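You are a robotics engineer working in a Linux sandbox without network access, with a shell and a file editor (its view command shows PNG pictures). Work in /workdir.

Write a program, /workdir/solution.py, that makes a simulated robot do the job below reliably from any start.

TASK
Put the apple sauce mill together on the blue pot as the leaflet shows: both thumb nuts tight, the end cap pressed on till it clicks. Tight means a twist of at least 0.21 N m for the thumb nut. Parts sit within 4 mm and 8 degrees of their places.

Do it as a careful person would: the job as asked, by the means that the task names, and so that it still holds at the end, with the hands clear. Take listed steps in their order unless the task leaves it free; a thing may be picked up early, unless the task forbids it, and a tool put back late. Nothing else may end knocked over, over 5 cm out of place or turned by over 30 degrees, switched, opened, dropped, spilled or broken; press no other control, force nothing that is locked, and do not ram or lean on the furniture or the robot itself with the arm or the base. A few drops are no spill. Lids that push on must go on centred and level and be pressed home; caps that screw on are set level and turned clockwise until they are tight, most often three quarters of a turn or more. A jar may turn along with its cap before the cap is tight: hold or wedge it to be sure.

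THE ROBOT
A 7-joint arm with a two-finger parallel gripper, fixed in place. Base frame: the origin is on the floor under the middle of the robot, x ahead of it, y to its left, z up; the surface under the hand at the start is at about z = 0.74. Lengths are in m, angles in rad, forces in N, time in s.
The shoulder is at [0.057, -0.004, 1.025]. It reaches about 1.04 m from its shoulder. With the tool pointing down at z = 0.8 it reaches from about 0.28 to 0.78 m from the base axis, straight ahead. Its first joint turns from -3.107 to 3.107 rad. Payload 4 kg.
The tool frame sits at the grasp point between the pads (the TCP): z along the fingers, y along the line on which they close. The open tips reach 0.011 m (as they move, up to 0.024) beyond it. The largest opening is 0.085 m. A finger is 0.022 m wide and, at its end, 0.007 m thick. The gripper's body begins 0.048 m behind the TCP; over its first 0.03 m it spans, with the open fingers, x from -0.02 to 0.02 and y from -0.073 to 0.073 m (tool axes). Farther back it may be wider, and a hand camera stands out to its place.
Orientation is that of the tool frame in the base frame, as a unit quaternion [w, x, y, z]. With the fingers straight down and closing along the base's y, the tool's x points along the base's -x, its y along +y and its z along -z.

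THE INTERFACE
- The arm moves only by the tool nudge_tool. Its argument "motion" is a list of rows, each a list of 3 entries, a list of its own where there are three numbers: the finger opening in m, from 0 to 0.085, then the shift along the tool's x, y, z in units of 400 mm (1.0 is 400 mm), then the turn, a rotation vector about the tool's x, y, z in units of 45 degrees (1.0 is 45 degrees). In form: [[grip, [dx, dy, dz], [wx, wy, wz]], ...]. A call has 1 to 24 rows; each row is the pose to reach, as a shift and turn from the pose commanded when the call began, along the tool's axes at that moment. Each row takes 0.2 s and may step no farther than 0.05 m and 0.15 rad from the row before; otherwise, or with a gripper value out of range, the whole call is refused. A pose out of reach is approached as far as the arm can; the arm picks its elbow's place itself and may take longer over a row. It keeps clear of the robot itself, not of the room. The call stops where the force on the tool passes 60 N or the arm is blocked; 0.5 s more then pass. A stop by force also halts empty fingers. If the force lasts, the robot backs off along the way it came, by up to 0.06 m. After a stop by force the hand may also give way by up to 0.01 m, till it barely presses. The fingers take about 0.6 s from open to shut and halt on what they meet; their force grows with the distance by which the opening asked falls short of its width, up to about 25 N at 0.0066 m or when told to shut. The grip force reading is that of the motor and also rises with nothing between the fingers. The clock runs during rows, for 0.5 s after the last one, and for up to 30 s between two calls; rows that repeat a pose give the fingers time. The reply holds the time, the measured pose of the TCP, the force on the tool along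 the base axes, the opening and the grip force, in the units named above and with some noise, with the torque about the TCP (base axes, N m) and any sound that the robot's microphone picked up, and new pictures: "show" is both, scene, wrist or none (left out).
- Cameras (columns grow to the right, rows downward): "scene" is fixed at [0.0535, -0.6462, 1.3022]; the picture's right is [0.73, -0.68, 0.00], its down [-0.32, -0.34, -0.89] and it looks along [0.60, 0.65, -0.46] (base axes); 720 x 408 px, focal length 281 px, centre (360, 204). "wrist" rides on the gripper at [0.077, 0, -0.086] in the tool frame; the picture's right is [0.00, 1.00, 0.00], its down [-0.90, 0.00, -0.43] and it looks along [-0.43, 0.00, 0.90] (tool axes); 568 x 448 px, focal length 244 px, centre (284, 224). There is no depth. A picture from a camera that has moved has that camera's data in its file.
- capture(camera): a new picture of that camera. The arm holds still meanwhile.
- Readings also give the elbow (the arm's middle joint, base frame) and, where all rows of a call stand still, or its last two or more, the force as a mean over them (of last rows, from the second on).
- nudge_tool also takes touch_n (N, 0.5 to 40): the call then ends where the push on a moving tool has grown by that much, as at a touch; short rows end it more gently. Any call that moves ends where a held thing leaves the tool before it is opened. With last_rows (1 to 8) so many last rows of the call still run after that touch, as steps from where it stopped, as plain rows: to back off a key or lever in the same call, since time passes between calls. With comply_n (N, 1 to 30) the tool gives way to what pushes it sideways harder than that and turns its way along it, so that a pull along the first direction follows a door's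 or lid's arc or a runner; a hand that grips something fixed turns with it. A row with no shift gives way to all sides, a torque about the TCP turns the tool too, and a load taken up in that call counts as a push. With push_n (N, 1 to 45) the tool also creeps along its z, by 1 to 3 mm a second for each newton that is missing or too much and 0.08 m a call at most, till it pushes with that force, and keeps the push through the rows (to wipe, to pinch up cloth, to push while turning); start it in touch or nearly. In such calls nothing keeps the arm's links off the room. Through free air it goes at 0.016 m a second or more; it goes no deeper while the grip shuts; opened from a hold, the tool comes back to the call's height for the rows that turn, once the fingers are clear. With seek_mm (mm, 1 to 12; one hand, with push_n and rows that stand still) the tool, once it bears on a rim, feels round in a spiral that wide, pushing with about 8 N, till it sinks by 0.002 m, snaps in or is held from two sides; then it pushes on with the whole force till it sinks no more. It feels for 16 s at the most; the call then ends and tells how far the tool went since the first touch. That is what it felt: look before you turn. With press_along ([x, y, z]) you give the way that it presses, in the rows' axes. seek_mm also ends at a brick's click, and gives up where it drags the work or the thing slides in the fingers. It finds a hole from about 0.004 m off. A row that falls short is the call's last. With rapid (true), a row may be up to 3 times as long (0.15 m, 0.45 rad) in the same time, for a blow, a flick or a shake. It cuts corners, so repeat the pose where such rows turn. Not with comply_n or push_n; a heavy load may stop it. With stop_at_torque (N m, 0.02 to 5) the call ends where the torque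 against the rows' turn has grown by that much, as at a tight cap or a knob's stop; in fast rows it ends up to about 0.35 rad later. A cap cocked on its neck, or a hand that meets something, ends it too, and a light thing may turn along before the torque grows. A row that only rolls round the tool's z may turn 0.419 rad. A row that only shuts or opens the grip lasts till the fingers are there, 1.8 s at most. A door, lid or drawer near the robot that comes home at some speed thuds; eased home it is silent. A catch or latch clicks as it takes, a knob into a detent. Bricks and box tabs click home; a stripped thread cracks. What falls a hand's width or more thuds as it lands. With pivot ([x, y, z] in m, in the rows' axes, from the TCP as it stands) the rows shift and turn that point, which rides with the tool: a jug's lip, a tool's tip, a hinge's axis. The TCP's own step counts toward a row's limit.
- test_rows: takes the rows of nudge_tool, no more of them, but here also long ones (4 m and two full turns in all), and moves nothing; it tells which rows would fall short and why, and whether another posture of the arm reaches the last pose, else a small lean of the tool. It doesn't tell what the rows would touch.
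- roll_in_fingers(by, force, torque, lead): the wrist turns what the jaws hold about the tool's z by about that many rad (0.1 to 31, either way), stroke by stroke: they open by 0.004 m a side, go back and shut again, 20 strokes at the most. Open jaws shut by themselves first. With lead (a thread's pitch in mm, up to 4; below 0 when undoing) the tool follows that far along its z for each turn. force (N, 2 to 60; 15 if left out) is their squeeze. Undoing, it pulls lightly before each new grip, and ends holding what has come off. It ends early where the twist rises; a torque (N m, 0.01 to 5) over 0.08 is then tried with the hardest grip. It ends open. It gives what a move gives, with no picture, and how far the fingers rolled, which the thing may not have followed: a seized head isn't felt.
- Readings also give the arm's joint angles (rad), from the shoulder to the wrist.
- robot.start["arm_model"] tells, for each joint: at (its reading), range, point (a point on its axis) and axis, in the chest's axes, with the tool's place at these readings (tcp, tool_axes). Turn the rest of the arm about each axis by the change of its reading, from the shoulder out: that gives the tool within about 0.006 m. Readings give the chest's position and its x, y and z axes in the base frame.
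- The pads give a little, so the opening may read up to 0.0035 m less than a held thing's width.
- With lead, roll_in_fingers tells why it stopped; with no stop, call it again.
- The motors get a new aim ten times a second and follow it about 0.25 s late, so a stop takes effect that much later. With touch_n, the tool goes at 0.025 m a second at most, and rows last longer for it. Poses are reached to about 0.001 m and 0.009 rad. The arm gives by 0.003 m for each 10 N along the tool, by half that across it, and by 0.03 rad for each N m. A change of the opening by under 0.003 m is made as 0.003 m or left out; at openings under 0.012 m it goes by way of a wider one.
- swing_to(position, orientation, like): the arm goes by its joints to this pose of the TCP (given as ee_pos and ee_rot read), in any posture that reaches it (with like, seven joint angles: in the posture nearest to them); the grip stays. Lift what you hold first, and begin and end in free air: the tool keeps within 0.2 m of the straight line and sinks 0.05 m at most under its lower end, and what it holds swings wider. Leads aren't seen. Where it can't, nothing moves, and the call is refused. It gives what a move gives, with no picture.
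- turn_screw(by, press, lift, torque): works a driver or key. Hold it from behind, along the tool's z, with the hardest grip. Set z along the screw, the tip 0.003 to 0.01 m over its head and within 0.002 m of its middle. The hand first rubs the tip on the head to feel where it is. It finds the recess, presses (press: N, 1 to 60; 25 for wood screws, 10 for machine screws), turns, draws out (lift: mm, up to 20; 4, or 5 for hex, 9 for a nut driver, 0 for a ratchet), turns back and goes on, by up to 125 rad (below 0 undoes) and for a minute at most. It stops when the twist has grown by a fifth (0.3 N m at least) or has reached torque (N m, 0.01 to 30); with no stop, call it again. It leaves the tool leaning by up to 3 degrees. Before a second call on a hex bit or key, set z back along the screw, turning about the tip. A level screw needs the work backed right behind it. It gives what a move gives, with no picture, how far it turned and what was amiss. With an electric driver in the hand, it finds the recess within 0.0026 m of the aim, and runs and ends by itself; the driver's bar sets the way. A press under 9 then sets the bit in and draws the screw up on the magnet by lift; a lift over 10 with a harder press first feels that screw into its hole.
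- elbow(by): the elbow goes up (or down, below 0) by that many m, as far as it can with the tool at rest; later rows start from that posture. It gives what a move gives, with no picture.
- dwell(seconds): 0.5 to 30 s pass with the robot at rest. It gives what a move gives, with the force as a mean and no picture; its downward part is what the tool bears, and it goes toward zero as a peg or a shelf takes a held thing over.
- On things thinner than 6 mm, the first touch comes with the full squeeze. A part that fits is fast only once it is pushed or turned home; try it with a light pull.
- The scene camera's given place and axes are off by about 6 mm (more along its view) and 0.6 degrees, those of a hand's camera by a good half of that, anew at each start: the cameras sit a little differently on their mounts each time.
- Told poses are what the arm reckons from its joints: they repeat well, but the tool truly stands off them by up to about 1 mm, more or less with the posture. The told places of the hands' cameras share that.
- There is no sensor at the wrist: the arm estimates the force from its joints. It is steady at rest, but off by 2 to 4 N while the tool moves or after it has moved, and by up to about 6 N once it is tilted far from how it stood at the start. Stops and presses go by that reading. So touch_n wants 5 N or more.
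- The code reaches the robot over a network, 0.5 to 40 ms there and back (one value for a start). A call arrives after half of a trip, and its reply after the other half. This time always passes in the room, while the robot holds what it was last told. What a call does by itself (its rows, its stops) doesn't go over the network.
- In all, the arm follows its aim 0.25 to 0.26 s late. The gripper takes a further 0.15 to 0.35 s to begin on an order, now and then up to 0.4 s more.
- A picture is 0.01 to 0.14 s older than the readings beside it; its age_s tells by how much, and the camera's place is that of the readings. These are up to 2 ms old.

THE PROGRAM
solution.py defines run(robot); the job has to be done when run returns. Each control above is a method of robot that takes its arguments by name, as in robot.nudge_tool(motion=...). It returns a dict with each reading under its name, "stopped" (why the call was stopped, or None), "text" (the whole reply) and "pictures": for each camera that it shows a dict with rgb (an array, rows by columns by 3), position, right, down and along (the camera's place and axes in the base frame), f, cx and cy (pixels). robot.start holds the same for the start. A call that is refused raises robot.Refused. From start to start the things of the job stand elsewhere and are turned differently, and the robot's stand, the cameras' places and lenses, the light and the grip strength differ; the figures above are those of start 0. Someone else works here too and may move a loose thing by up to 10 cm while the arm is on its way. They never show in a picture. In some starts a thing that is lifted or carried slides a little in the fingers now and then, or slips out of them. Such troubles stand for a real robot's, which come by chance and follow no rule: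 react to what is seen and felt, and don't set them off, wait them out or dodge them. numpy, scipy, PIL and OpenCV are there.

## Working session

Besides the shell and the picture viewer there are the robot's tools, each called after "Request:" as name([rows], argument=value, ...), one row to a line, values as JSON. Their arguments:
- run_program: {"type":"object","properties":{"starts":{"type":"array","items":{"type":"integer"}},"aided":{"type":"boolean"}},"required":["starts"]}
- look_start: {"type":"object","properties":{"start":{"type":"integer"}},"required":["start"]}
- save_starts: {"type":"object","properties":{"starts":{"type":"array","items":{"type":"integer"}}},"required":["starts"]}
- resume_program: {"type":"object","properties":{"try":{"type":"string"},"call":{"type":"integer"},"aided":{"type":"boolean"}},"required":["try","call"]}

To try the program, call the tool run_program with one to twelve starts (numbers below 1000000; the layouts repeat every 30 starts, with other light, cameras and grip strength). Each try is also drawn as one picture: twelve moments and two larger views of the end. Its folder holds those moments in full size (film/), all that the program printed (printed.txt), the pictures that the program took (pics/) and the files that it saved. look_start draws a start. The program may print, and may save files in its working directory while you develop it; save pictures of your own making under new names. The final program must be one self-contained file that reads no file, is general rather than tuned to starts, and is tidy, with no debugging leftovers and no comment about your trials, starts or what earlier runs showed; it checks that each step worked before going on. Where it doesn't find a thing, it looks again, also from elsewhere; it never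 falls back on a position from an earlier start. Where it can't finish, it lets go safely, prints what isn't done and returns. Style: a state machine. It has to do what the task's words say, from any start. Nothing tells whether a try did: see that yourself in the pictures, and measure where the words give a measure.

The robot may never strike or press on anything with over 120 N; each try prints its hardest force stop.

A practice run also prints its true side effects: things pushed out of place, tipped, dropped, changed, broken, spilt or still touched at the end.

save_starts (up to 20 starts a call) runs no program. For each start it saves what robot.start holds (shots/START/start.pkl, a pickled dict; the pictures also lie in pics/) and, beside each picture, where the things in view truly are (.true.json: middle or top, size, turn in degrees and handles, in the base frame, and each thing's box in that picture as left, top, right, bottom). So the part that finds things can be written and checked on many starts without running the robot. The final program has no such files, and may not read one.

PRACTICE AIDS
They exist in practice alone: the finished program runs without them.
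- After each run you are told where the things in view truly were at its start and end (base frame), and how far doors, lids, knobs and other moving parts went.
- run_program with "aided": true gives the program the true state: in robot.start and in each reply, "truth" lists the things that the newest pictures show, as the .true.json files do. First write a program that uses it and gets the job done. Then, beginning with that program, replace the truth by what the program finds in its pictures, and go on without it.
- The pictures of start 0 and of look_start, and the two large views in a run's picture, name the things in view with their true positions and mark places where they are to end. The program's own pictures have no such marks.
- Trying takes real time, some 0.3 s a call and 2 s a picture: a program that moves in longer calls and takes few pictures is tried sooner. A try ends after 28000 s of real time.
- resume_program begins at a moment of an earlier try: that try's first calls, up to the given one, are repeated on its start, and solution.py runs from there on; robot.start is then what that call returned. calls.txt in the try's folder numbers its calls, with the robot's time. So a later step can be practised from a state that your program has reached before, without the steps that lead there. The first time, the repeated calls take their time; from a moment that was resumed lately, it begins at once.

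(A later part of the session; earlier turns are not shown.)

```bash
cd /workdir; cat src/40_hand.py; sed -n 1,250p src/50_planner.py
```

```text
# ---------------------------------------------------------------- the arm

SHOULDER = np.array([0.06, 0.0, 1.0247])
UPPER, FORE, WRIST = 0.4208, 0.3143, 0.3095
LOWEST = np.array([-3.0, -2.1, -3.0, 0.33, -2.95, -1.98, -2.95])
HIGHEST = np.array([3.0, 2.1, 3.0, 2.48, 2.95, 1.98, 2.95])
FLIP = np.diag([-1.0, -1.0, 1.0, 1.0])
DOWN = np.diag([1.0, -1.0, -1.0, 1.0])


def tool_at(at, heading, tilt=0.0):
    """The tool pointing down with the camera toward heading; tilt swings the fingers that way too."""
    return pose(at) @ rot_z(heading) @ rot_y(-tilt) @ DOWN


def bearing(at):
    return float(np.arctan2(at[1] - SHOULDER[1], at[0] - SHOULDER[0]))


def radius(at):
    return float(np.hypot(at[0] - SHOULDER[0], at[1] - SHOULDER[1]))


def joints_for(T, like=None):
    """Joint angles for a pose with the elbow straight up: those nearest to like, else the least strained, or None."""
    w = T[:3, 3] - WRIST * T[:3, 2] - SHOULDER
    bend = (w @ w - UPPER ** 2 - FORE ** 2) / (2 * UPPER * FORE)
    q1, q4 = np.arctan2(w[1], w[0]), np.arccos(np.clip(bend, -1, 1))
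    q2 = np.arctan2(np.hypot(w[0], w[1]), w[2]) - np.arctan2(FORE * np.sin(q4), UPPER + FORE * np.cos(q4))
    M = (rot_z(q1) @ rot_y(q2 + q4)).T @ T @ FLIP
    options = [np.array([q1, q2, 0, q4, -np.arctan2(s * M[1, 2], s * M[0, 2]), s * np.arccos(np.clip(M[2, 2], -1, 1)),
                         -np.arctan2(s * M[2, 1], -s * M[2, 0])]) for s in (1, -1)]
    if like is not None:
        return min((like + wrap(q - like) for q in options), key=lambda q: np.abs(q - like).sum())
    return min((q for q in options if np.all(q >= LOWEST) and np.all(q <= HIGHEST)), key=strain, default=None)


def within_reach(T):
    q = joints_for(T, np.zeros(7))
    return LOWEST[3] <= q[3] <= HIGHEST[3] and abs(q[5]) <= HIGHEST[5]


def strain(q):
    return 0.2 * q[4] ** 2 + 0.1 * q[6] ** 2


def tool_for(q):
    return (pose(SHOULDER) @ rot_z(q[0]) @ rot_y(q[1]) @ shift(z=UPPER) @ rot_z(-q[2]) @ rot_y(q[3]) @ shift(z=FORE)
            @ rot_z(-q[4]) @ rot_y(q[5]) @ shift(z=WRIST) @ rot_z(-q[6]) @ FLIP)


def between(A, B, step, turn):
    """Poses along the straight way from A to B, B included."""
    w = turn_between(A, B)
    n = pieces(max(distance(A, B) / step, np.linalg.norm(w) / turn))
    return [moved(A, (B - A)[:3, 3] * t, A[:3, :3] @ w * t) for t in np.arange(1, n + 1) / n]


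class Hand:
    """The robot's controls in terms of poses in the base frame."""

    def __init__(self, robot):
        self.robot = robot
        self.mount = np.eye(4)
        self.bias = np.zeros(3)
        self.grip = 0.085
        self.snaps = 0
        self.take(robot.start)

    def take(self, reply):
        w, x, y, z = reply["ee_rot"]
        self.reading = pose(reply["ee_pos"], Rotation.from_quat([x, y, z, w]).as_rotvec())
        self.force = np.array(reply["ft_force"], float)
        self.width = reply["grip_width"]
        self.joints = np.array(reply["joint angles"], float)
        self.stopped, self.text = reply.get("stopped"), reply.get("text", "")
        self.snaps += any(line.startswith("heard") and ("snap" in line or "click" in line) for line in self.text.split("\n"))

    @property
    def tool(self):
        return moved(self.reading, self.bias)

    def look(self):
        """A picture of the hand's camera, whose told place also refines the tool's."""
        view = View(self.robot.capture(camera="wrist")["pictures"]["wrist"], self.width, self.mount)
        self.bias = (view.told @ inv(CAMERA))[:3, 3] - self.reading[:3, 3]
        return view

    def rows(self, poses, **options):
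        """One call through the poses; False where it was stopped."""
        here = self.tool
        motion = [[float(self.grip), (apply(inv(here), T[:3, 3]) / 0.4).tolist(),
                   (turn_between(here, T) / (np.pi / 4)).tolist()] for T in poses]
        self.take(self.robot.nudge_tool(motion=motion, **options))
        return not self.stopped

    def line(self, goal, step=0.04, turn=0.13, rest=1, **options):
        """Goes straight to a pose; False where it was stopped."""
        while True:
            way = between(self.tool, goal, step, turn)
            if len(way) <= 20:
                return self.rows(way + [goal] * rest, **options)
            if not self.rows(way[:18], **options):
                return False

    def set_grip(self, opening, rest=2):
        self.grip = opening
        self.rows([self.tool] * rest)

    def roll(self, torque):
        """Turns what lies between the fingers clockwise; gives how far, and whether the twist rose to torque."""
        reply = self.robot.roll_in_fingers(by=31, force=15, torque=torque, lead=1)
        self.take(reply)
        self.grip = min(self.width, 0.085)
        return reply["fingers rolled"], "rose to the torque" in self.text

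    def swing(self, goal, joints):
        """Goes to a pose by the straight way between the joint angles: in stages where it bulges, else row by row."""
        start = self.joints
        way = np.array([tool_for(q)[:3, 3] for q in np.linspace(start, joints, 11)])
        bulge = np.linalg.norm(way - np.linspace(way[0], way[-1], 11), axis=1).max()
        if bulge > 0.12 or way[:, 2].min() < min(way[0, 2], way[-1, 2]) - 0.03:
            middle = (start + joints) / 2
            return self.swing(tool_for(middle), middle) and self.swing(goal, joints)
        x, y, z, w = Rotation.from_matrix(goal[:3, :3]).as_quat().tolist()
        try:
            self.take(self.robot.swing_to(position=goal[:3, 3].tolist(), orientation=[w, x, y, z], like=joints.tolist()))
        except self.robot.Refused:
            stages = np.linspace(start, joints, 1 + pieces(np.abs(joints - start).max() / 0.25))
            return all(self.line(T, 0.03, 0.1, rest=0) for T in [*map(tool_for, stages[1:-1]), goal])
        return not self.stopped


# ---------------------------------------------------------------- ways to hold the parts

Handle = namedtuple("Handle", "point floor top width round cost", defaults=(True, 0.0))
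Hold = namedtuple("Hold", "tool width opening pitch cost")
Move = namedtuple("Move", "name hold goal purpose cost")

ALL_ROUND = np.radians(np.arange(0, 360, 15))
PITCHES = np.radians([0, 8, -8, 16, -16, 24, -24, 32, -32, 45, -45, 60, -60])
SLANTS = np.radians(np.arange(-172.5, 181, 7.5))
HANDLES = {
    "disc": [Handle((0, 0, 13), 5, 20, 20)],
    "rotor": [Handle((0, 0, 57), 45, 73, 10), Handle((0, 0, 45), 33, 73, 10, cost=0.5)],
    "sleeve": [Handle((0, 0, 17), 10, 30, 20.8)],
    "bar": [Handle((x, 0, 6), 2, 10, 24, False, abs(x) / 20) for x in (0, 50, -50, 85, -85)],
    "nut": [Handle((0, 0, 11), 3.5, 17, 26.6)],
    "crank": [Handle((0, 0, 7), 2, 12, 22, False), Handle((64, 0, 28), 16, 37, 23.7, cost=3.0)],
    "cap": [Handle((0, 0, 8), 2, 15, 18.6)],
}


def pinch(handle, heading, pitch, depth, cost, along=0):
    """A hold with the finger tips depth (mm) beyond a point that lies along (mm) above the handle's."""
    width = MM * handle.width
    tool = tool_at(MM * (handle.point + along * UP), heading, pitch) @ shift(z=MM * depth - tip_of(width))
    return Hold(tool, width, width + 0.016, pitch, handle.cost + cost)


def upright_pinches(handle):
    """Holds on an upright part, as deep as the handle's floor allows."""
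    out = []
    for pitch in PITCHES:
        room = handle.point[2] - handle.floor - 11 * abs(np.sin(pitch))
        depth = max(room / np.cos(pitch), 2.5)
        out += [pinch(handle, heading, pitch, depth, 1.5 * pitch ** 2, depth * np.cos(pitch) - room)
                for heading in ALL_ROUND[::1 if handle.round else 12]]
    return out


def purchase(handle, hold):
    """How much (mm) of the line that the pads press on lies well inside them."""
    x, y, z = handle.point
    heights = np.arange(2 * z - handle.top, handle.top, 0.5)
    line = apply(inv(hold.tool), MM * np.c_[np.tile((x, y), (len(heights), 1)), heights])
    inside = np.minimum(tip_of(hold.width) - line[:, 2], 0.0135 - np.abs(line[:, 0]))
    return 0.5 * ramp(inside, 0.001, 0.005).sum()


def deepest(kind, handle, axes, along, up):
    """How deep (mm) fingers with these axes can pinch a part that lies with that side up."""
    side, across, fingers = np.abs(up @ axes)
    height = (handle.point + along * UP) @ up - (kind.shape.point @ up).min() / MM
    return (height - 11 * side - (handle.width / 2 + 7) * across) / fingers - fingers


def turning_pinches(kind, handle, up):
    """Holds on a part that lies with that side up; some leave room to set it down a quarter turn round."""
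    out = []
    headings = ALL_ROUND[::1 if up[2] > -0.9 else 2] + np.arctan2(up[1], up[0]) if handle.round else (0, np.pi)
    for heading, pitch in product(headings, SLANTS):
        axes = tool_at((0, 0, 0), heading, pitch)[:3, :3]
        side, across, fingers = up @ axes
        if abs(across) > 0.55 or fingers > -0.4:
            continue
        turned = unit(np.cross(axes[:, 1], up))
        turned *= -np.sign(turned @ axes[:, 2])
        for along in (-3, 0, 3, 6):
            depths = {min(8, deepest(kind, handle, axes, along, up))}
            if abs(side) > 0.4:
                depths.add(min(*depths, deepest(kind, handle, axes, along, turned)))
            out += [pinch(handle, heading, pitch, depth, 1 + fingers + 2 * abs(across), along) for depth in depths]
    rated = [(hold, purchase(handle, hold)) for hold in out]
    return [hold._replace(cost=hold.cost + 3 * ramp(length, 10, 1)) for hold, length in rated if length > 1]


def wall_holds(radius, height, slope, width, pitches):
    """Holds on the rim of a round wall (mm) that leans outward by slope."""
    return [Hold(rot_z(a) @ shift(MM * radius, 0, MM * height) @ rot_y(slope) @ tool_at((0, 0, 0), side, pitch)
                 @ shift(z=0.008), MM * width, 0.03, 0.0, 6 * pitch ** 2)
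            for a in ALL_ROUND for side in (np.pi / 2, -np.pi / 2) for pitch in pitches]


def clear_of_part(name, holds):
    tree = cKDTree(KINDS[name].cloud)
    out = []
    for hold in holds:
        balls = hand_balls(hold.opening)
        if (tree.query(apply(hold.tool, balls[:, :3]))[0] - balls[:, 3]).min() > 0:
            out.append(hold)
    return out


UPRIGHT_HOLDS = {name: clear_of_part(name, holds) for name, holds in {
    "pot": wall_holds(75.3, 78, 0, 4.7, (0, 0.25, -0.25, 0.5, -0.5)),
    "hopper": wall_holds(85.75, 66, 0.518, 2.5, (0, 0.25, -0.25)),
    **{name: [hold for handle in handles for hold in upright_pinches(handle)] for name, handles in HANDLES.items()},
}.items()}


def above_table(A, hold):
    """Whether the tool at A comes from above and its shut finger tips stay off the table."""
    return A[2, 2] < -0.4 and apply(A, finger_ends(hold.width))[:, 2].min() > TABLE


def holds_for(name, T):
    if lean_of(T) < 1 or name not in HANDLES:
        return [hold for hold in UPRIGHT_HOLDS[name] if above_table(T @ hold.tool, hold)]
    holds = [hold for handle in HANDLES[name] for hold in turning_pinches(KINDS[name], handle, T[2, :3])]
    return clear_of_part(name, [hold for hold in holds if above_table(T @ hold.tool, hold)])


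# ---------------------------------------------------------------- planning

HEADROOM = 0.125
ROOMY = 0.018


def way_in(T):
    """How far back along the fingers the approach to a grasp begins."""
    return float(np.clip((TABLE + HEADROOM + 0.024 - T[2, 3]) / max(-T[2, 2], 0.1), 0.06, 0.2))


def way_out(T, A):
    """The way in which the tool at A takes a part from T: straight up off the mill, else back along the fingers."""
    return UP if T[2, 3] > TABLE + 0.05 else -A[:3, 2]


def effort(*poses):
    """How awkward the worst of these poses is for the arm; infinite if one is out of reach."""
    worst = 0.0
    for T in poses:
        q = joints_for(T)
        if q is None:
            return np.inf
        worst = max(worst, strain(q) + 3 * max(0.65 - q[3], 0) + 0.8 * np.exp(-(q[5] / 0.3) ** 2))
    return worst


def load_balls(name, T):
    points = apply(T, thinned(KINDS[name].cloud, 0.012))
    return np.c_[points, np.full(len(points), 0.005)]


class Room:
    """What the hand has to keep clear of: the table and parts, and, less exactly known, clutter and a fence."""

    def __init__(self, clouds, clutter, fence):
        self.parts, self.clutter = (cKDTree(np.vstack([[(0, 0, -9.0)], *c])) for c in (clouds, [clutter]))
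        self.fence = fence

    def gaps(self, poses, balls):
        """At each pose, the least gap to what is known exactly, and to the rest."""
        poses = np.asarray(poses)
        at = balls[:, :3] @ poses[:, :3, :3].transpose(0, 2, 1) + poses[:, None, :3, 3]
        height = at[..., 2] - TABLE
        hard = np.minimum(self.parts.query(at, distance_upper_bound=0.07)[0], height)
        soft = np.minimum(self.clutter.query(at, distance_upper_bound=0.07)[0],
                          np.minimum(self.fence[0] + 0.5 * height - at[..., 0], self.fence[1] - at[..., 1]))
        return (hard - balls[:, 3]).min(axis=1), (soft - balls[:, 3]).min(axis=1)

    def crowding(self, poses, balls):
        hard, soft = (gap.min() for gap in self.gaps(poses, balls))
        return np.inf if hard < 0.0008 else 0.3 * ramp(hard, 0.012, 0) + 200 * max(0.006 - soft, 0)

    def hidden(self, tool, points):
        """The share of these points that the parts hide from the hand's camera."""
        eye = (tool @ CAMERA)[:3, 3]
        sight = points + np.linspace(0.08, 1, 50)[:, None, None] * (eye - points)
        return np.mean(self.parts.query(sight, distance_upper_bound=0.003)[0].min(axis=0) < 1)

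    def pick_cost(self, name, T, hold):
        """The cost of going in to a part at T and drawing it out again."""
        A = T @ hold.tool
        out = way_out(T, A)
        cost = hold.cost + effort(A, drawn_back(A, way_in(A)), moved(A, 0.04 * out))
        if np.isfinite(cost):
            way = [drawn_back(A, s) for s in (0, 0.008, 0.02, 0.035, 0.055, 0.08, way_in(A))]
            cost += self.crowding(way + [moved(A, s * out) for s in (0.015, 0.04)], hand_balls(hold.opening))
        if np.isfinite(cost) and name != "pot":
            swept = apply(T, KINDS[name].cloud[::3]) + np.arange(0.008, 0.07, 0.006)[:, None, None] * out
            if self.parts.query(swept, distance_upper_bound=0.003)[0].min() < 0.0025:
                cost += 5 if out is UP else np.inf
            cost += 2 * sum(self.hidden(drawn_back(A, s), apply(T, KINDS[name].spots)) for s in (0.045, way_in(A)))
        return cost

    def place_cost(self, hold, goal, entry):
        """The cost of lowering a held part from entry above goal, letting go and drawing back."""
        A = goal @ hold.tool
        if not above_table(A, hold):
            return np.inf
        way = [A, lifted(A, entry + 0.012), drawn_back(A, 0.06)]
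        cost = effort(*way)
        if np.isfinite(cost):
            way += [lifted(A, 0.015), lifted(A, 0.04), drawn_back(A, 0.02), drawn_back(A, 0.04)]
            cost += self.crowding(way, hand_balls(hold.opening))
        return cost

    def righting_cost(self, kind, T):
        """How hard it would be to take a part that lies at T slantwise from its top end, so as to right it."""
        at = apply(T, kind.middle) * [1, 1, 0] + (TABLE + 0.03) * UP
        side = np.arctan2(T[1, 2], T[0, 2]) if T[2, 2] > -0.99 else bearing(at) + np.pi / 2
        options = [tool_at(at, side + turn, tilt) for turn, tilt in ((0, -0.85), (np.pi, 0.85))]
        return min(effort(A, drawn_back(A, 0.15)) + self.crowding([A, drawn_back(A, 0.06)], hand_balls(0.045)) for A in options)

    def best_move(self, name, T, purpose, goals, entry=0.02, there=None):
        """The cheapest way to bring a part from T to one of goals(hold), which gives (pose, extra cost); or None."""
        kind = kind_of(name)
        picks = sorted(((self.pick_cost(kind, T, hold), hold) for hold in holds_for(kind, T)), key=lambda pick: pick[0])
        best, least = None, np.inf
        for cost, hold in picks:
            for goal, extra in goals(hold) if cost + 0.2 < least else ():
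                if cost + extra + 0.2 < least:
                    total = cost + extra + (there or self).place_cost(hold, goal, entry)
                    if total < least:
                        total += 0.15 * np.abs(joints_for(T @ hold.tool) - joints_for(goal @ hold.tool))[4:].sum()
                    if total < least:
                        best, least = Move(name, hold, goal, purpose, total), total
        return best

    def swings(self, a, b, balls):
        """The postures by which to swing from a to b and the least gap on the way; the wrist may turn over aside."""
        best, widest = [b], -np.inf
        for postures in [[b]] + [[np.r_[side, a[1:]], np.r_[side, b[1:]], b] for side in (0.0, -0.3)]:
            way = np.concatenate([np.linspace(p, q, 40 // len(postures)) for p, q in zip([a] + postures, postures)])
            hard, soft = self.gaps([tool_for(q) for q in way], balls)
            gap = min(hard.min(), soft.min() - min(soft[0], soft[-1], 0) + 0.012)
            if gap > widest + 0.003:
                best, widest = postures, gap
            if gap > ROOMY or np.abs(a - b)[4:].max() < 1:
                break
        return best, widest

    def route(self, start, joints, goal, balls):
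        """Two poses, over start and over goal, between which the arm can swing freely; None if there are none."""
        best, widest = None, 0.002
        for z in np.arange(min(start[2, 3], goal[2, 3]), 1.12, 0.02):
            ends = raised(start, z), raised(goal, z)
            if ends[0] is None or ends[1] is None:
                continue
            if any(np.linalg.norm((low - high)[:2, 3]) > 0.001 and self.gaps(between(low, high, 0.01, 1), balls)[0].min() < -0.002
                   for low, high in zip((start, goal), ends)):
                continue
            a = joints + joints_for(ends[0], joints) - joints_for(start, joints)
            gap = self.swings(a, posture_over(goal, ends[1], joints), balls)[1]
            if gap > ROOMY:
                return ends
            if gap > widest + 0.002:
                best, widest = ends, gap
        return best
```

```bash
cd /workdir; sed -n 251,500p src/50_planner.py
```

```text
    def stations_round(self, point, size):
        """Poses from which the camera has a clear, slanting look at a point, from as many sides as can be had."""
        options = []
        for heading in bearing(point) + ALL_ROUND[::2]:
            for tilt, cost in ((-0.35, 0), (-0.15, 0.5), (0.8, 0.8), (0.3, 1.2)):
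                T = drawn_back(tool_at(point, heading, tilt), 0.09 + size)
                eye = (T @ CAMERA)[:3, 3]
                sight = point + np.linspace(size + 0.005, 0.15, 30)[:, None] * unit(eye - point)
                if min(self.gaps([T], hand_balls(0.085))) > 0.012 and self.parts.query(sight)[0].min() > 0.004:
                    options.append((cost + effort(T), T, np.arctan2(*(eye - point)[1::-1])))
        chosen = []
        for cost, T, side in sorted(options, key=lambda option: option[0]):
            if cost < 3 and all(abs(wrap(side - other)) > 1.2 for _, other in chosen):
                chosen.append((T, side))
        return sorted((T for T, _ in chosen), key=lambda T: joints_for(T)[6])


def posture_over(goal, above, joints):
    """The joint angles at a pose above goal from which the arm comes down to its best posture there."""
    posture = joints_for(goal)
    return joints_for(above, joints if posture is None else posture)


def raised(T, z):
    """T lifted to a height, and drawn toward the shoulder as far as the arm's reach demands."""
    if z <= T[2, 3]:
        return T
    T = lifted(T, z - T[2, 3])
    inward = unit((SHOULDER - T[:3, 3]) * [1, 1, 0])
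    return next(filter(within_reach, (moved(T, inward * s) for s in np.arange(0, 0.12, 0.005))), None)


def kind_of(name):
    return name.split()[-1]


# ---------------------------------------------------------------- the mill and the table

STEPS = ("hopper", "disc", "rotor", "sleeve", "bar", "first nut", "second nut", "crank", "cap")
SEATS = {"hopper": (59, 23), "disc": (62, 10), "rotor": (67, 15), "sleeve": (94, 68), "bar": (125, 37),
         "nut": (141, 6), "crank": (139, 23), "cap": (152, 10)}
NUT_GRIP = 0.028
UPRIGHT_REACH = 0.683


class World:
    """Where things are believed to be, and the choice of what to move next."""

    def __init__(self, start):
        self.poses = {}
        self.fitted = []
        self.parked = set()
        self.clutter = np.zeros((0, 3))
        self.fence = (1.2, max(start[1, 3] + 0.1, 0.27))
        self.front = 0.4

    def pending(self):
        return [name for name in STEPS if name not in self.fitted]

    def cloud(self, name, T=None):
        return apply(self.poses[name] if T is None else T, KINDS[kind_of(name)].cloud)

    def room(self, without=(), more=()):
        clouds = [self.cloud(name) for name in self.poses if name not in without]
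        return Room(clouds + list(more), self.clutter, self.fence)

    def mark_out(self):
        """The parts stand on the table and clear of the walls, which bounds where the hand may go."""
        middles = np.array([T[:3, 3] for T in self.poses.values()])
        far = max(self.cloud(name)[:, 0].max() for name in self.poses)
        self.fence = (far + 0.03, max(middles[:, 1].max() + 0.115, self.fence[1]))
        self.front = middles[:, 0].min()

    def mill(self, without=None):
        """The pot with all that has been fitted, as one shape in the pot's frame."""
        to_pot = inv(self.poses["pot"])
        return sum((SHAPES[kind_of(name)].placed(to_pot @ self.poses[name]) for name in self.fitted if name != without),
                   SHAPES["pot"])

    def move_mill(self, T):
        change = T @ inv(self.poses["pot"])
        self.poses.update({name: change @ self.poses[name] for name in self.fitted}, pot=T)

    def seat(self, name, pot=None):
        """Where a part belongs; those on the shaft follow what centres it, as that was seen to sit."""
        pot = self.poses["pot"] if pot is None else pot
        x = {"first nut": STUD, "second nut": -STUD}.get(name, 0)
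        T = pot @ shift(MM * x, 0, MM * SEATS[kind_of(name)][0])
        guide, weight = {"rotor": ("disc", 1), "sleeve": ("rotor", 1), "bar": ("rotor", 0.4), "crank": ("bar", 1),
                         "cap": ("bar", 1)}.get(name, (None, 0))
        if guide in self.fitted:
            T = moved(T, weight * (self.poses[guide] - pot)[:3, 3] * [1, 1, 0])
        return T

    def sits_right(self, name):
        """Whether a part lies as it would in its seat."""
        T, seat = self.poses[name], self.seat(name)
        turn = wrap(yaw_of(T) - yaw_of(seat), np.pi) if KINDS[kind_of(name)].period else 0
        return np.all(np.abs((T - seat)[:3, 3]) < (0.002, 0.002, 0.004)) and lean_of(T) < 0.07 and abs(turn) < 0.1

    def finished_mill(self, pot, before=None):
        steps = STEPS[:STEPS.index(before)] if before else STEPS
        return [self.cloud("pot", pot)] + [self.cloud(name, self.seat(name, pot)) for name in steps]

    def fitting(self, name, room):
        """The move that takes a part straight to its seat."""
        seat = self.seat(name)

        def goals(hold):
            if KINDS[kind_of(name)].period:
                return [(seat @ rot_z(a), 0) for a in (0, np.pi)]
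            ahead = bearing(seat[:3, 3]) - yaw_of(seat @ hold.tool)
            return [(seat @ rot_z(ahead + a), 0) for a in (0, 0.5, -0.5, 1.0, -1.0, 1.57, -1.57, 2.2, -2.2)]

        return room.best_move(name, self.poses[name], "fit", goals, MM * SEATS[kind_of(name)][1])

    def free_spots(self, name, room):
        """Places within easy reach where a part has room, the roomiest first, each with a cost."""
        x, y = np.meshgrid(np.arange(self.front, 0.72, 0.02), np.arange(-0.6, self.fence[1] - 0.12, 0.02))
        spots = np.array([p for p in np.c_[x.ravel(), y.ravel(), np.full(x.size, TABLE)] if 0.33 < radius(p) < 0.64])
        gap = np.min([tree.query(lifted_spots)[0] for tree in (room.parts, room.clutter)
                      for lifted_spots in (spots + z * UP for z in (0.01, 0.07, 0.13))], axis=0)
        gap -= np.linalg.norm(KINDS[kind_of(name)].cloud[:, :2], axis=1).max()
        cost = 3 * ramp(gap, 0.07, 0) + 2 * np.linalg.norm(spots - self.poses["pot"][:3, 3], axis=1)
        out = []
        for i in np.argsort(cost):
            if gap[i] > 0.012 and len(out) < 5 and all(np.linalg.norm(spots[i] - p) > 0.06 for p, _ in out):
                out.append((spots[i], cost[i]))
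        return out

    def parking(self, name, room, keep_free=()):
        """The move that stands a part on a free spot: upright, else so that it will be easy to right."""
        T, kind = self.poses[name], KINDS[kind_of(name)]
        there = self.room([name], [*self.finished_mill(self.poses["pot"]), *keep_free])
        spots = self.free_spots(name, there)
        righting = {}

        def still_to_do(goal, spot):
            key = (*spot, *np.round(3 * goal[:3, 2]))
            if key not in righting:
                righting[key] = min(there.righting_cost(kind, goal), 6)
            return righting[key]

        def goals(hold):
            stands = [(np.eye(4), 0)]
            if lean_of(T) > 2.3:
                halfway = np.pi / 2 if kind.period == 0 else 1.0
                stands.append((pose(turn=-hold.tool[:3, 1] * np.sign(hold.pitch) * halfway), 3))
            if lean_of(T) > 1:
                stands.append((T, 14 if name in self.parked else 8))
            for P, extra in stands:
                P = moved(P, -apply(P, kind.middle) * [1, 1, 0] - apply(P, kind.cloud)[:, 2].min() * UP)
                A = lifted(P @ hold.tool, TABLE)
                if above_table(A, hold) and apply(A, CAMERA[:3, 3])[2] > TABLE + 0.03:
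                    for spot, cost in spots:
                        for a in ALL_ROUND[::2]:
                            goal = pose(spot) @ rot_z(bearing(spot) + a - yaw_of(A)) @ P
                            yield goal, cost + extra + (still_to_do(goal, spot) if lean_of(goal) > 1.1 else 0)

        return room.best_move(name, T, "park", goals, there=there)

    def in_the_way(self, points, margin, but=()):
        """The loose parts that come within margin of these points."""
        tree = cKDTree(points)
        return [name for name in self.poses if name not in (*but, "pot", *self.fitted)
                and tree.query(self.cloud(name), distance_upper_bound=margin)[0].min() < margin]

    def pot_in_reach(self, pot, slack=0.0):
        return max(radius(apply(pot, (MM * x, 0, 0))) for x in (STUD, -STUD)) < UPRIGHT_REACH + slack

    def dragging(self, away_from=None):
        """The pull that brings both studs under the upright hand, and the mill well away from a point if one is given.

        Where a part lies in the way, the move that parks it instead.
        """
        def far_enough(P):
            before, after = (np.linalg.norm(T[:2, 3] - away_from[:2]) for T in (pot, P)) if away_from is not None else (0, 1)
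            return after > before + 0.05 and self.pot_in_reach(P, -0.005) and radius(P[:3, 3]) > 0.45

        pot, gripped = self.poses["pot"], "hopper" if self.fitted else "pot"
        room, alone = self.room([gripped]), self.room(list(self.poses))
        outline = thinned(np.vstack([self.cloud(name) for name in {"pot", gripped}]), 0.008)
        options = []
        for hold in UPRIGHT_HOLDS[gripped]:
            hold = hold._replace(tool=inv(pot) @ self.poses[gripped] @ hold.tool)
            way = unit((pot @ hold.tool - pot)[:3, 3] * [1, 1, 0])
            length = next((s for s in np.arange(0.01, 0.2, 0.005) if far_enough(moved(pot, s * way))), None)
            if length is None:
                continue
            goal = moved(pot, length * way)
            swept = np.vstack([outline + s * way for s in np.linspace(0, length + 0.005, 12)[1:]])
            blockers = self.in_the_way(swept, 0.01)
            cost = room.pick_cost("pot", pot, hold) + alone.place_cost(hold, goal, 0) + 25 * length + 2 * len(blockers)
            cost += 0.05 * np.sum(room.clutter.query(swept, distance_upper_bound=0.006)[0] < 1)
            options.append((Move("pot", hold, goal, "drag", cost), blockers, swept))
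        for move, blockers, swept in sorted(options, key=lambda option: option[0].cost)[:10]:
            if np.isfinite(move.cost):
                move = self.parking(blockers[0], self.room(blockers[:1]), [swept]) if blockers else move
                if move:
                    return move
        return None

    def uncovering(self, name, margin):
        """The move that takes away another part which lies over this one or within margin of it."""
        above = np.vstack([self.cloud(name)[::2] + z * UP for z in np.arange(0.006, 0.1, 0.006)])
        others = self.in_the_way(above, margin, [name])
        return next(filter(None, (self.parking(other, self.room([other]), [above]) for other in others)), None)

    def out_of_reach(self):
        return not self.pot_in_reach(self.poses["pot"], 0.008 if self.fitted else 0.004)

    def making_room(self, name):
        """A move that frees a part which the hand cannot get at: of another part, or of the mill."""
        at = self.poses[name][:3, 3]
        beside_mill = np.linalg.norm((at - self.poses["pot"][:3, 3])[:2]) < 0.3
        return self.uncovering(name, 0.04) or (self.dragging(at) if beside_mill else None)

    def next_move(self):
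        """What to move next, or None if no way is found."""
        if self.out_of_reach():
            return self.dragging()
        name, pot = self.pending()[0], self.poses["pot"]
        for later in STEPS[1:] if not self.fitted else ():
            if later in self.poses and later not in self.parked and lean_of(self.poses[later]) < 1:
                if not self.fitting(later, self.room(STEPS, self.finished_mill(pot, later))):
                    move = self.parking(later, self.room([later]))
                    if move:
                        return move
        move = self.uncovering(name, 0.004) if lean_of(self.poses[name]) < 0.1 else None
        if move:
            return move
        direct = self.fitting(name, self.room([name])) if lean_of(self.poses[name]) < 1 else None
        if direct and (direct.cost < 3 or name in self.parked or name == "hopper"):
            return direct
        return self.parking(name, self.room([name])) or direct or self.making_room(name)
```

```bash
cd /workdir; sed -n 1,290p src/60_job.py
```

```text
# ---------------------------------------------------------------- the job

AREA = ((0.2, 1.0), (-0.7, 0.7))
SEARCH_ORDER = ("hopper", "bar", "sleeve", "cap", "first nut", "second nut", "crank", "rotor", "disc")
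SURE, LIKELY, FAINT = 0.45, 0.33, 0.15
TRIAL_OFFSETS = MM * np.array([(0, 0, 0), (0, 0, 0), (0, 0, 1.4), (0, 0, -1.4), (0.9, 0, 0), (-0.9, 0, 0), (0, 0.9, 0),
                               (0, -0.9, 0), (1.4, 1.4, 0), (-1.4, -1.4, 0), (1.4, -1.4, 0), (-1.4, 1.4, 0)])
LEDGES = (0.035, 0.065, 0.085, 0.105, 0.13)
MIRAGE = lathe([(0, -25), (35, -25), (35, 25), (0, 25)], 12, 10)
TWIST = 0.36
NUT_HOME = TABLE + 0.135


def station(reach, side, z, turn, tilt):
    return tool_at((SHOULDER[0] + reach * np.cos(side), reach * np.sin(side), z), side + turn, tilt)


def stations_over(at, z):
    reach, side = min(radius(at), 0.62), bearing(at)
    return [station(reach, side, z + up, turn, 0) for turn, up in ((1.9, 0), (0.65, 0.03), (-0.65, 0), (-1.9, 0.03))]


FIRST_STATIONS = [station(reach, side, 1.0, turn, tilt) for reach, side, turn, tilt in (
    (0.40, 0.42, 0, 0.05), (0.40, -0.55, 0, 0.05), (0.58, -0.5, 0, 0.35), (0.58, -0.1, 0, 0.35), (0.58, 0.3, 0, 0.35),
    (0.52, 0.32, 0.9, 0.55))]
MORE_STATIONS = [station(reach, side, 0.99, turn, tilt) for reach, side, turn, tilt in (
    (0.45, 0.6, 0.4, 0.3), (0.66, 0.55, 0, 0.4), (0.74, 0.3, 0, 0.45), (0.74, 0.0, 0, 0.45), (0.74, -0.3, 0, 0.45),
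    (0.66, -0.65, 0, 0.4), (0.45, -0.7, -0.4, 0.3), (0.42, 0.0, 0, 0.2))]


class Trouble(Exception):
    """A step did not go as planned."""


class Job:
    """The state machine. Each state is a method that returns the next state, or None at the end."""

    def __init__(self, robot):
        self.robot = robot
        self.hand = Hand(robot)
        self.world = World(self.hand.tool)
        self.calibrated = False
        self.surveyed = False
        self.doubtful = []
        self.dropped = set()
        self.mirages = []
        self.move = None
        self.origin = None
        self.taken = self.held = None
        self.loose_nuts = []
        self.cap_loose = False
        self.snaps = 0
        self.tries = Counter()

    def run(self):
        state = self.survey
        while state:
            try:
                state = state()
            except (Trouble, self.robot.Refused) as trouble:
                print(f"{state.__name__}: {trouble}")
                state = self.recover if state != self.give_up else None

    def count(self, what, limit):
        """Counts one more try at something; False once there have been too many."""
        self.tries[what] += 1
        return self.tries[what] <= limit

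    # ------------------------------------------------------------ moving

    def go(self, goal, **options):
        """Goes straight to a pose; a second call makes up for what a load that has gone leaves over."""
        for _ in range(2):
            if not self.hand.line(goal, **options):
                raise Trouble(self.hand.stopped)
            if distance(self.hand.tool, goal) < 0.005:
                return

    def cross(self, goal):
        """Goes over the top of whatever stands between, to a pose above goal."""
        hand, holding = self.hand, self.held is not None
        balls = hand_balls(max(hand.width, hand.grip))
        if holding:
            balls = np.vstack([balls, load_balls(kind_of(self.move.name), self.held)])
        room = self.world.room([self.move.name] if holding else [])
        ends = room.route(hand.tool, hand.joints, goal, balls)
        if ends is None:
            raise Trouble("no free way")
        if distance(hand.tool, ends[0]) > 0.002 or (not holding and abs(hand.width - hand.grip) > 0.003):
            self.go(ends[0], step=0.025, rest=0)
        postures, gap = room.swings(hand.joints, posture_over(goal, ends[1], hand.joints), balls)
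        if gap < 0:
            raise Trouble("no room to swing")
        for T, joints in zip([*map(tool_for, postures[:-1]), ends[1]], postures):
            if not hand.swing(T, joints):
                raise Trouble(hand.stopped)

    def travel(self, goal):
        self.cross(goal)
        self.go(goal, step=0.02, rest=2)

    def tour(self, stations):
        """Pictures from those stations that can be reached safely."""
        views, room = [], self.world.room()
        self.hand.grip = 0.085
        for T in stations:
            if joints_for(T) is not None and min(room.gaps([T], hand_balls(0.085))) > 0:
                self.travel(T)
                views.append(self.hand.look())
        return views

    # ------------------------------------------------------------ finding

    def survey(self):
        """Looks over the table and finds all that is not yet fitted."""
        world = self.world
        if not self.count(("survey", len(world.fitted)), 14):
            return self.give_up
        views = self.tour(FIRST_STATIONS)
        if not self.calibrated:
            views += self.calibrate(views)
        self.locate(views, SURE)
        if self.dropped & self.missing():
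            self.look_into_mill(self.dropped & self.missing())
        if self.missing():
            views += self.tour(MORE_STATIONS)
            self.locate(views, LIKELY)
        if self.missing():
            self.mirages.clear()
        if not len(world.clutter):
            world.clutter = clutter_in(views, AREA)
        self.surveyed = True
        return self.choose

    def missing(self):
        return set(STEPS) - set(self.world.poses)

    def look_into_mill(self, names):
        """Searches in and on the mill for parts that were dropped."""
        world = self.world
        pot = world.poses["pot"]
        views = self.tour(stations_over(pot[:3, 3], 0.97))
        for view in views:
            for name in set(world.fitted) & {"first nut", "second nut"}:
                view.hide(SHAPES["nut"], world.poses[name])
        cover = apply(pot, world.mill().triangles)
        for name in names:
            kind = KINDS[kind_of(name)]
            seats = [confirmed(views, kind, world.seat(name) @ rot_z(a), cover=cover) for a in (0, np.pi)]
            T, sure = max(*seats, search_on(views, kind, pot[:3, 3], LEDGES, cover), key=certainty)
            if sure > LIKELY:
                world.poses[name] = T
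                if name == world.pending()[0] and world.sits_right(name):
                    self.count_as_fitted(name)

    def calibrate(self, views):
        """Finds the camera's true place on the hand from pictures of the pot and the bar; gives the new pictures."""
        more = []
        pot, sure = search(views, KINDS["pot"], AREA)
        if sure < FAINT or self.tries["recover"]:
            more = self.tour(MORE_STATIONS)
            pot, sure = search(views + more, KINDS["pot"], AREA)
        if sure < FAINT:
            raise Trouble("the pot is not to be seen")
        self.world.poses["pot"] = pot
        self.world.mark_out()
        more += self.tour(stations_over(pot[:3, 3], 0.94))
        bar, sure = search(views + more, KINDS["bar"], AREA)
        things = [(SHAPES["pot"], pot)] + [(SHAPES["bar"], bar)] * (sure > FAINT)
        self.hand.mount, share = calibrated(views + more, things)
        if share < SURE:
            self.hand.mount = np.eye(4)
            raise Trouble("the pictures do not agree")
        self.calibrated = True
        return more

    def locate(self, views, enough):
        """Confirms the known parts in these pictures, then searches for the others."""
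        world = self.world
        for view in views:
            view.remount(self.hand.mount)
        self.locate_mill(views)
        for searching in (False, True):
            for view in views:
                for at in self.mirages * searching:
                    view.hide(MIRAGE, pose(at))
            for name in SEARCH_ORDER:
                kind = KINDS[kind_of(name)]
                if name in world.fitted or searching == (name in world.poses):
                    continue
                if searching:
                    T, sure = self.seek(views, name)
                else:
                    T, sure = confirmed(views, kind, world.poses.pop(name), reaches=WIDE)
                if sure < (enough if searching else LIKELY):
                    continue
                world.poses[name] = T
                if searching and (self.move or name == "hopper" or sure < SURE or lean_of(T) > 1):
                    self.doubtful.append(name)
                for view in views if name != "disc" else ():
                    view.hide(kind.shape, T)
        if self.move is None:
            world.mark_out()

    def seek(self, views, name):
        """Searches the table for a part: standing, unless it is not found so, falls over easily or was dropped."""
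        kind = KINDS[kind_of(name)]
        found = (None, 0.0) if name == "rotor" or name in self.dropped else search(views, kind, AREA)
        return found if certainty(found) > SURE else search_any_way(views, kind, AREA, self.world.fence[0])

    def locate_mill(self, views):
        """Finds the mill in these pictures: where it was, or wherever its widest part shows."""
        world = self.world
        pot, shape, widest = world.poses["pot"], world.mill(), "hopper" if world.fitted else "pot"
        guesses = [pot]
        T, sure = search(views, KINDS[widest], AREA, [shift(z=world.poses[widest][2, 3])])
        if sure > FAINT:
            guesses.append(moved(pot, (T - pot)[:3, 3] * [1, 1, 0], wrap(yaw_of(T) - yaw_of(pot), np.pi) * UP))
        pot, share = max((standing(views, shape, guess) for guess in guesses), key=certainty)
        if share < LIKELY:
            raise Trouble("the mill is not to be seen")
        world.move_mill(pot)
        for view in views:
            view.hide(shape, pot)

    def examine(self):
        """Looks at a part from close by and from several sides, to tell how it lies."""
        world, name = self.world, self.doubtful.pop()
        if name not in world.poses:
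            return self.choose
        kind, T = KINDS[kind_of(name)], world.poses[name]
        views = self.tour(self.stations_at(name))
        if len(views) > 1:
            area = [(c - 0.4 * kind.size - 0.012, c + 0.4 * kind.size + 0.012) for c in apply(T, kind.spots[0])[:2]]
            world.poses[name], sure = search_any_way(views, kind, area, known=[confirmed(views, kind, T)])
            real = sure > LIKELY
        else:
            real = T[0, 3] < world.fence[0]
        if not real:
            self.dismiss(name, T)
        return self.choose

    def dismiss(self, name, T):
        """Forgets where a part was thought to be, and leaves that place out of the next searches."""
        del self.world.poses[name]
        self.mirages.append(apply(T, KINDS[kind_of(name)].middle))
        self.surveyed = False

    def follow_mill(self, view, **options):
        """Measures the mill in a picture from close by; gives the change of its pose."""
        world = self.world
        pot, share = standing([view], world.mill(), world.poses["pot"], **options)
        if share < 0.25:
            raise Trouble("the mill is not where it was")
        change = pot @ inv(world.poses["pot"])
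        world.move_mill(pot)
        return change

    # ------------------------------------------------------------ deciding

    def choose(self):
        world = self.world
        if self.doubtful:
            return self.examine
        if not self.surveyed:
            return self.survey
        if not world.out_of_reach() and (self.loose_nuts or self.cap_loose):
            return self.tighten if self.loose_nuts else self.press
        if not world.pending() and not self.cap_loose:
            return self.finish
        if self.missing() & set(world.pending()[:1]):
            return self.survey
        self.move = world.next_move()
        if self.move is None:
            print("no move is open")
            return self.survey
        return self.approach if self.count(("take", self.move.name), 16) else self.give_up

    # ------------------------------------------------------------ taking

    def approach(self):
        """Goes in to the part, looking at it twice on the way."""
        hand, world, name, hold = self.hand, self.world, self.move.name, self.move.hold
        A = planned = world.poses[name] @ hold.tool
        hand.grip = hold.opening
        self.travel(drawn_back(A, way_in(A)))
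        views = []
        for back in (0.045, 0.0):
```

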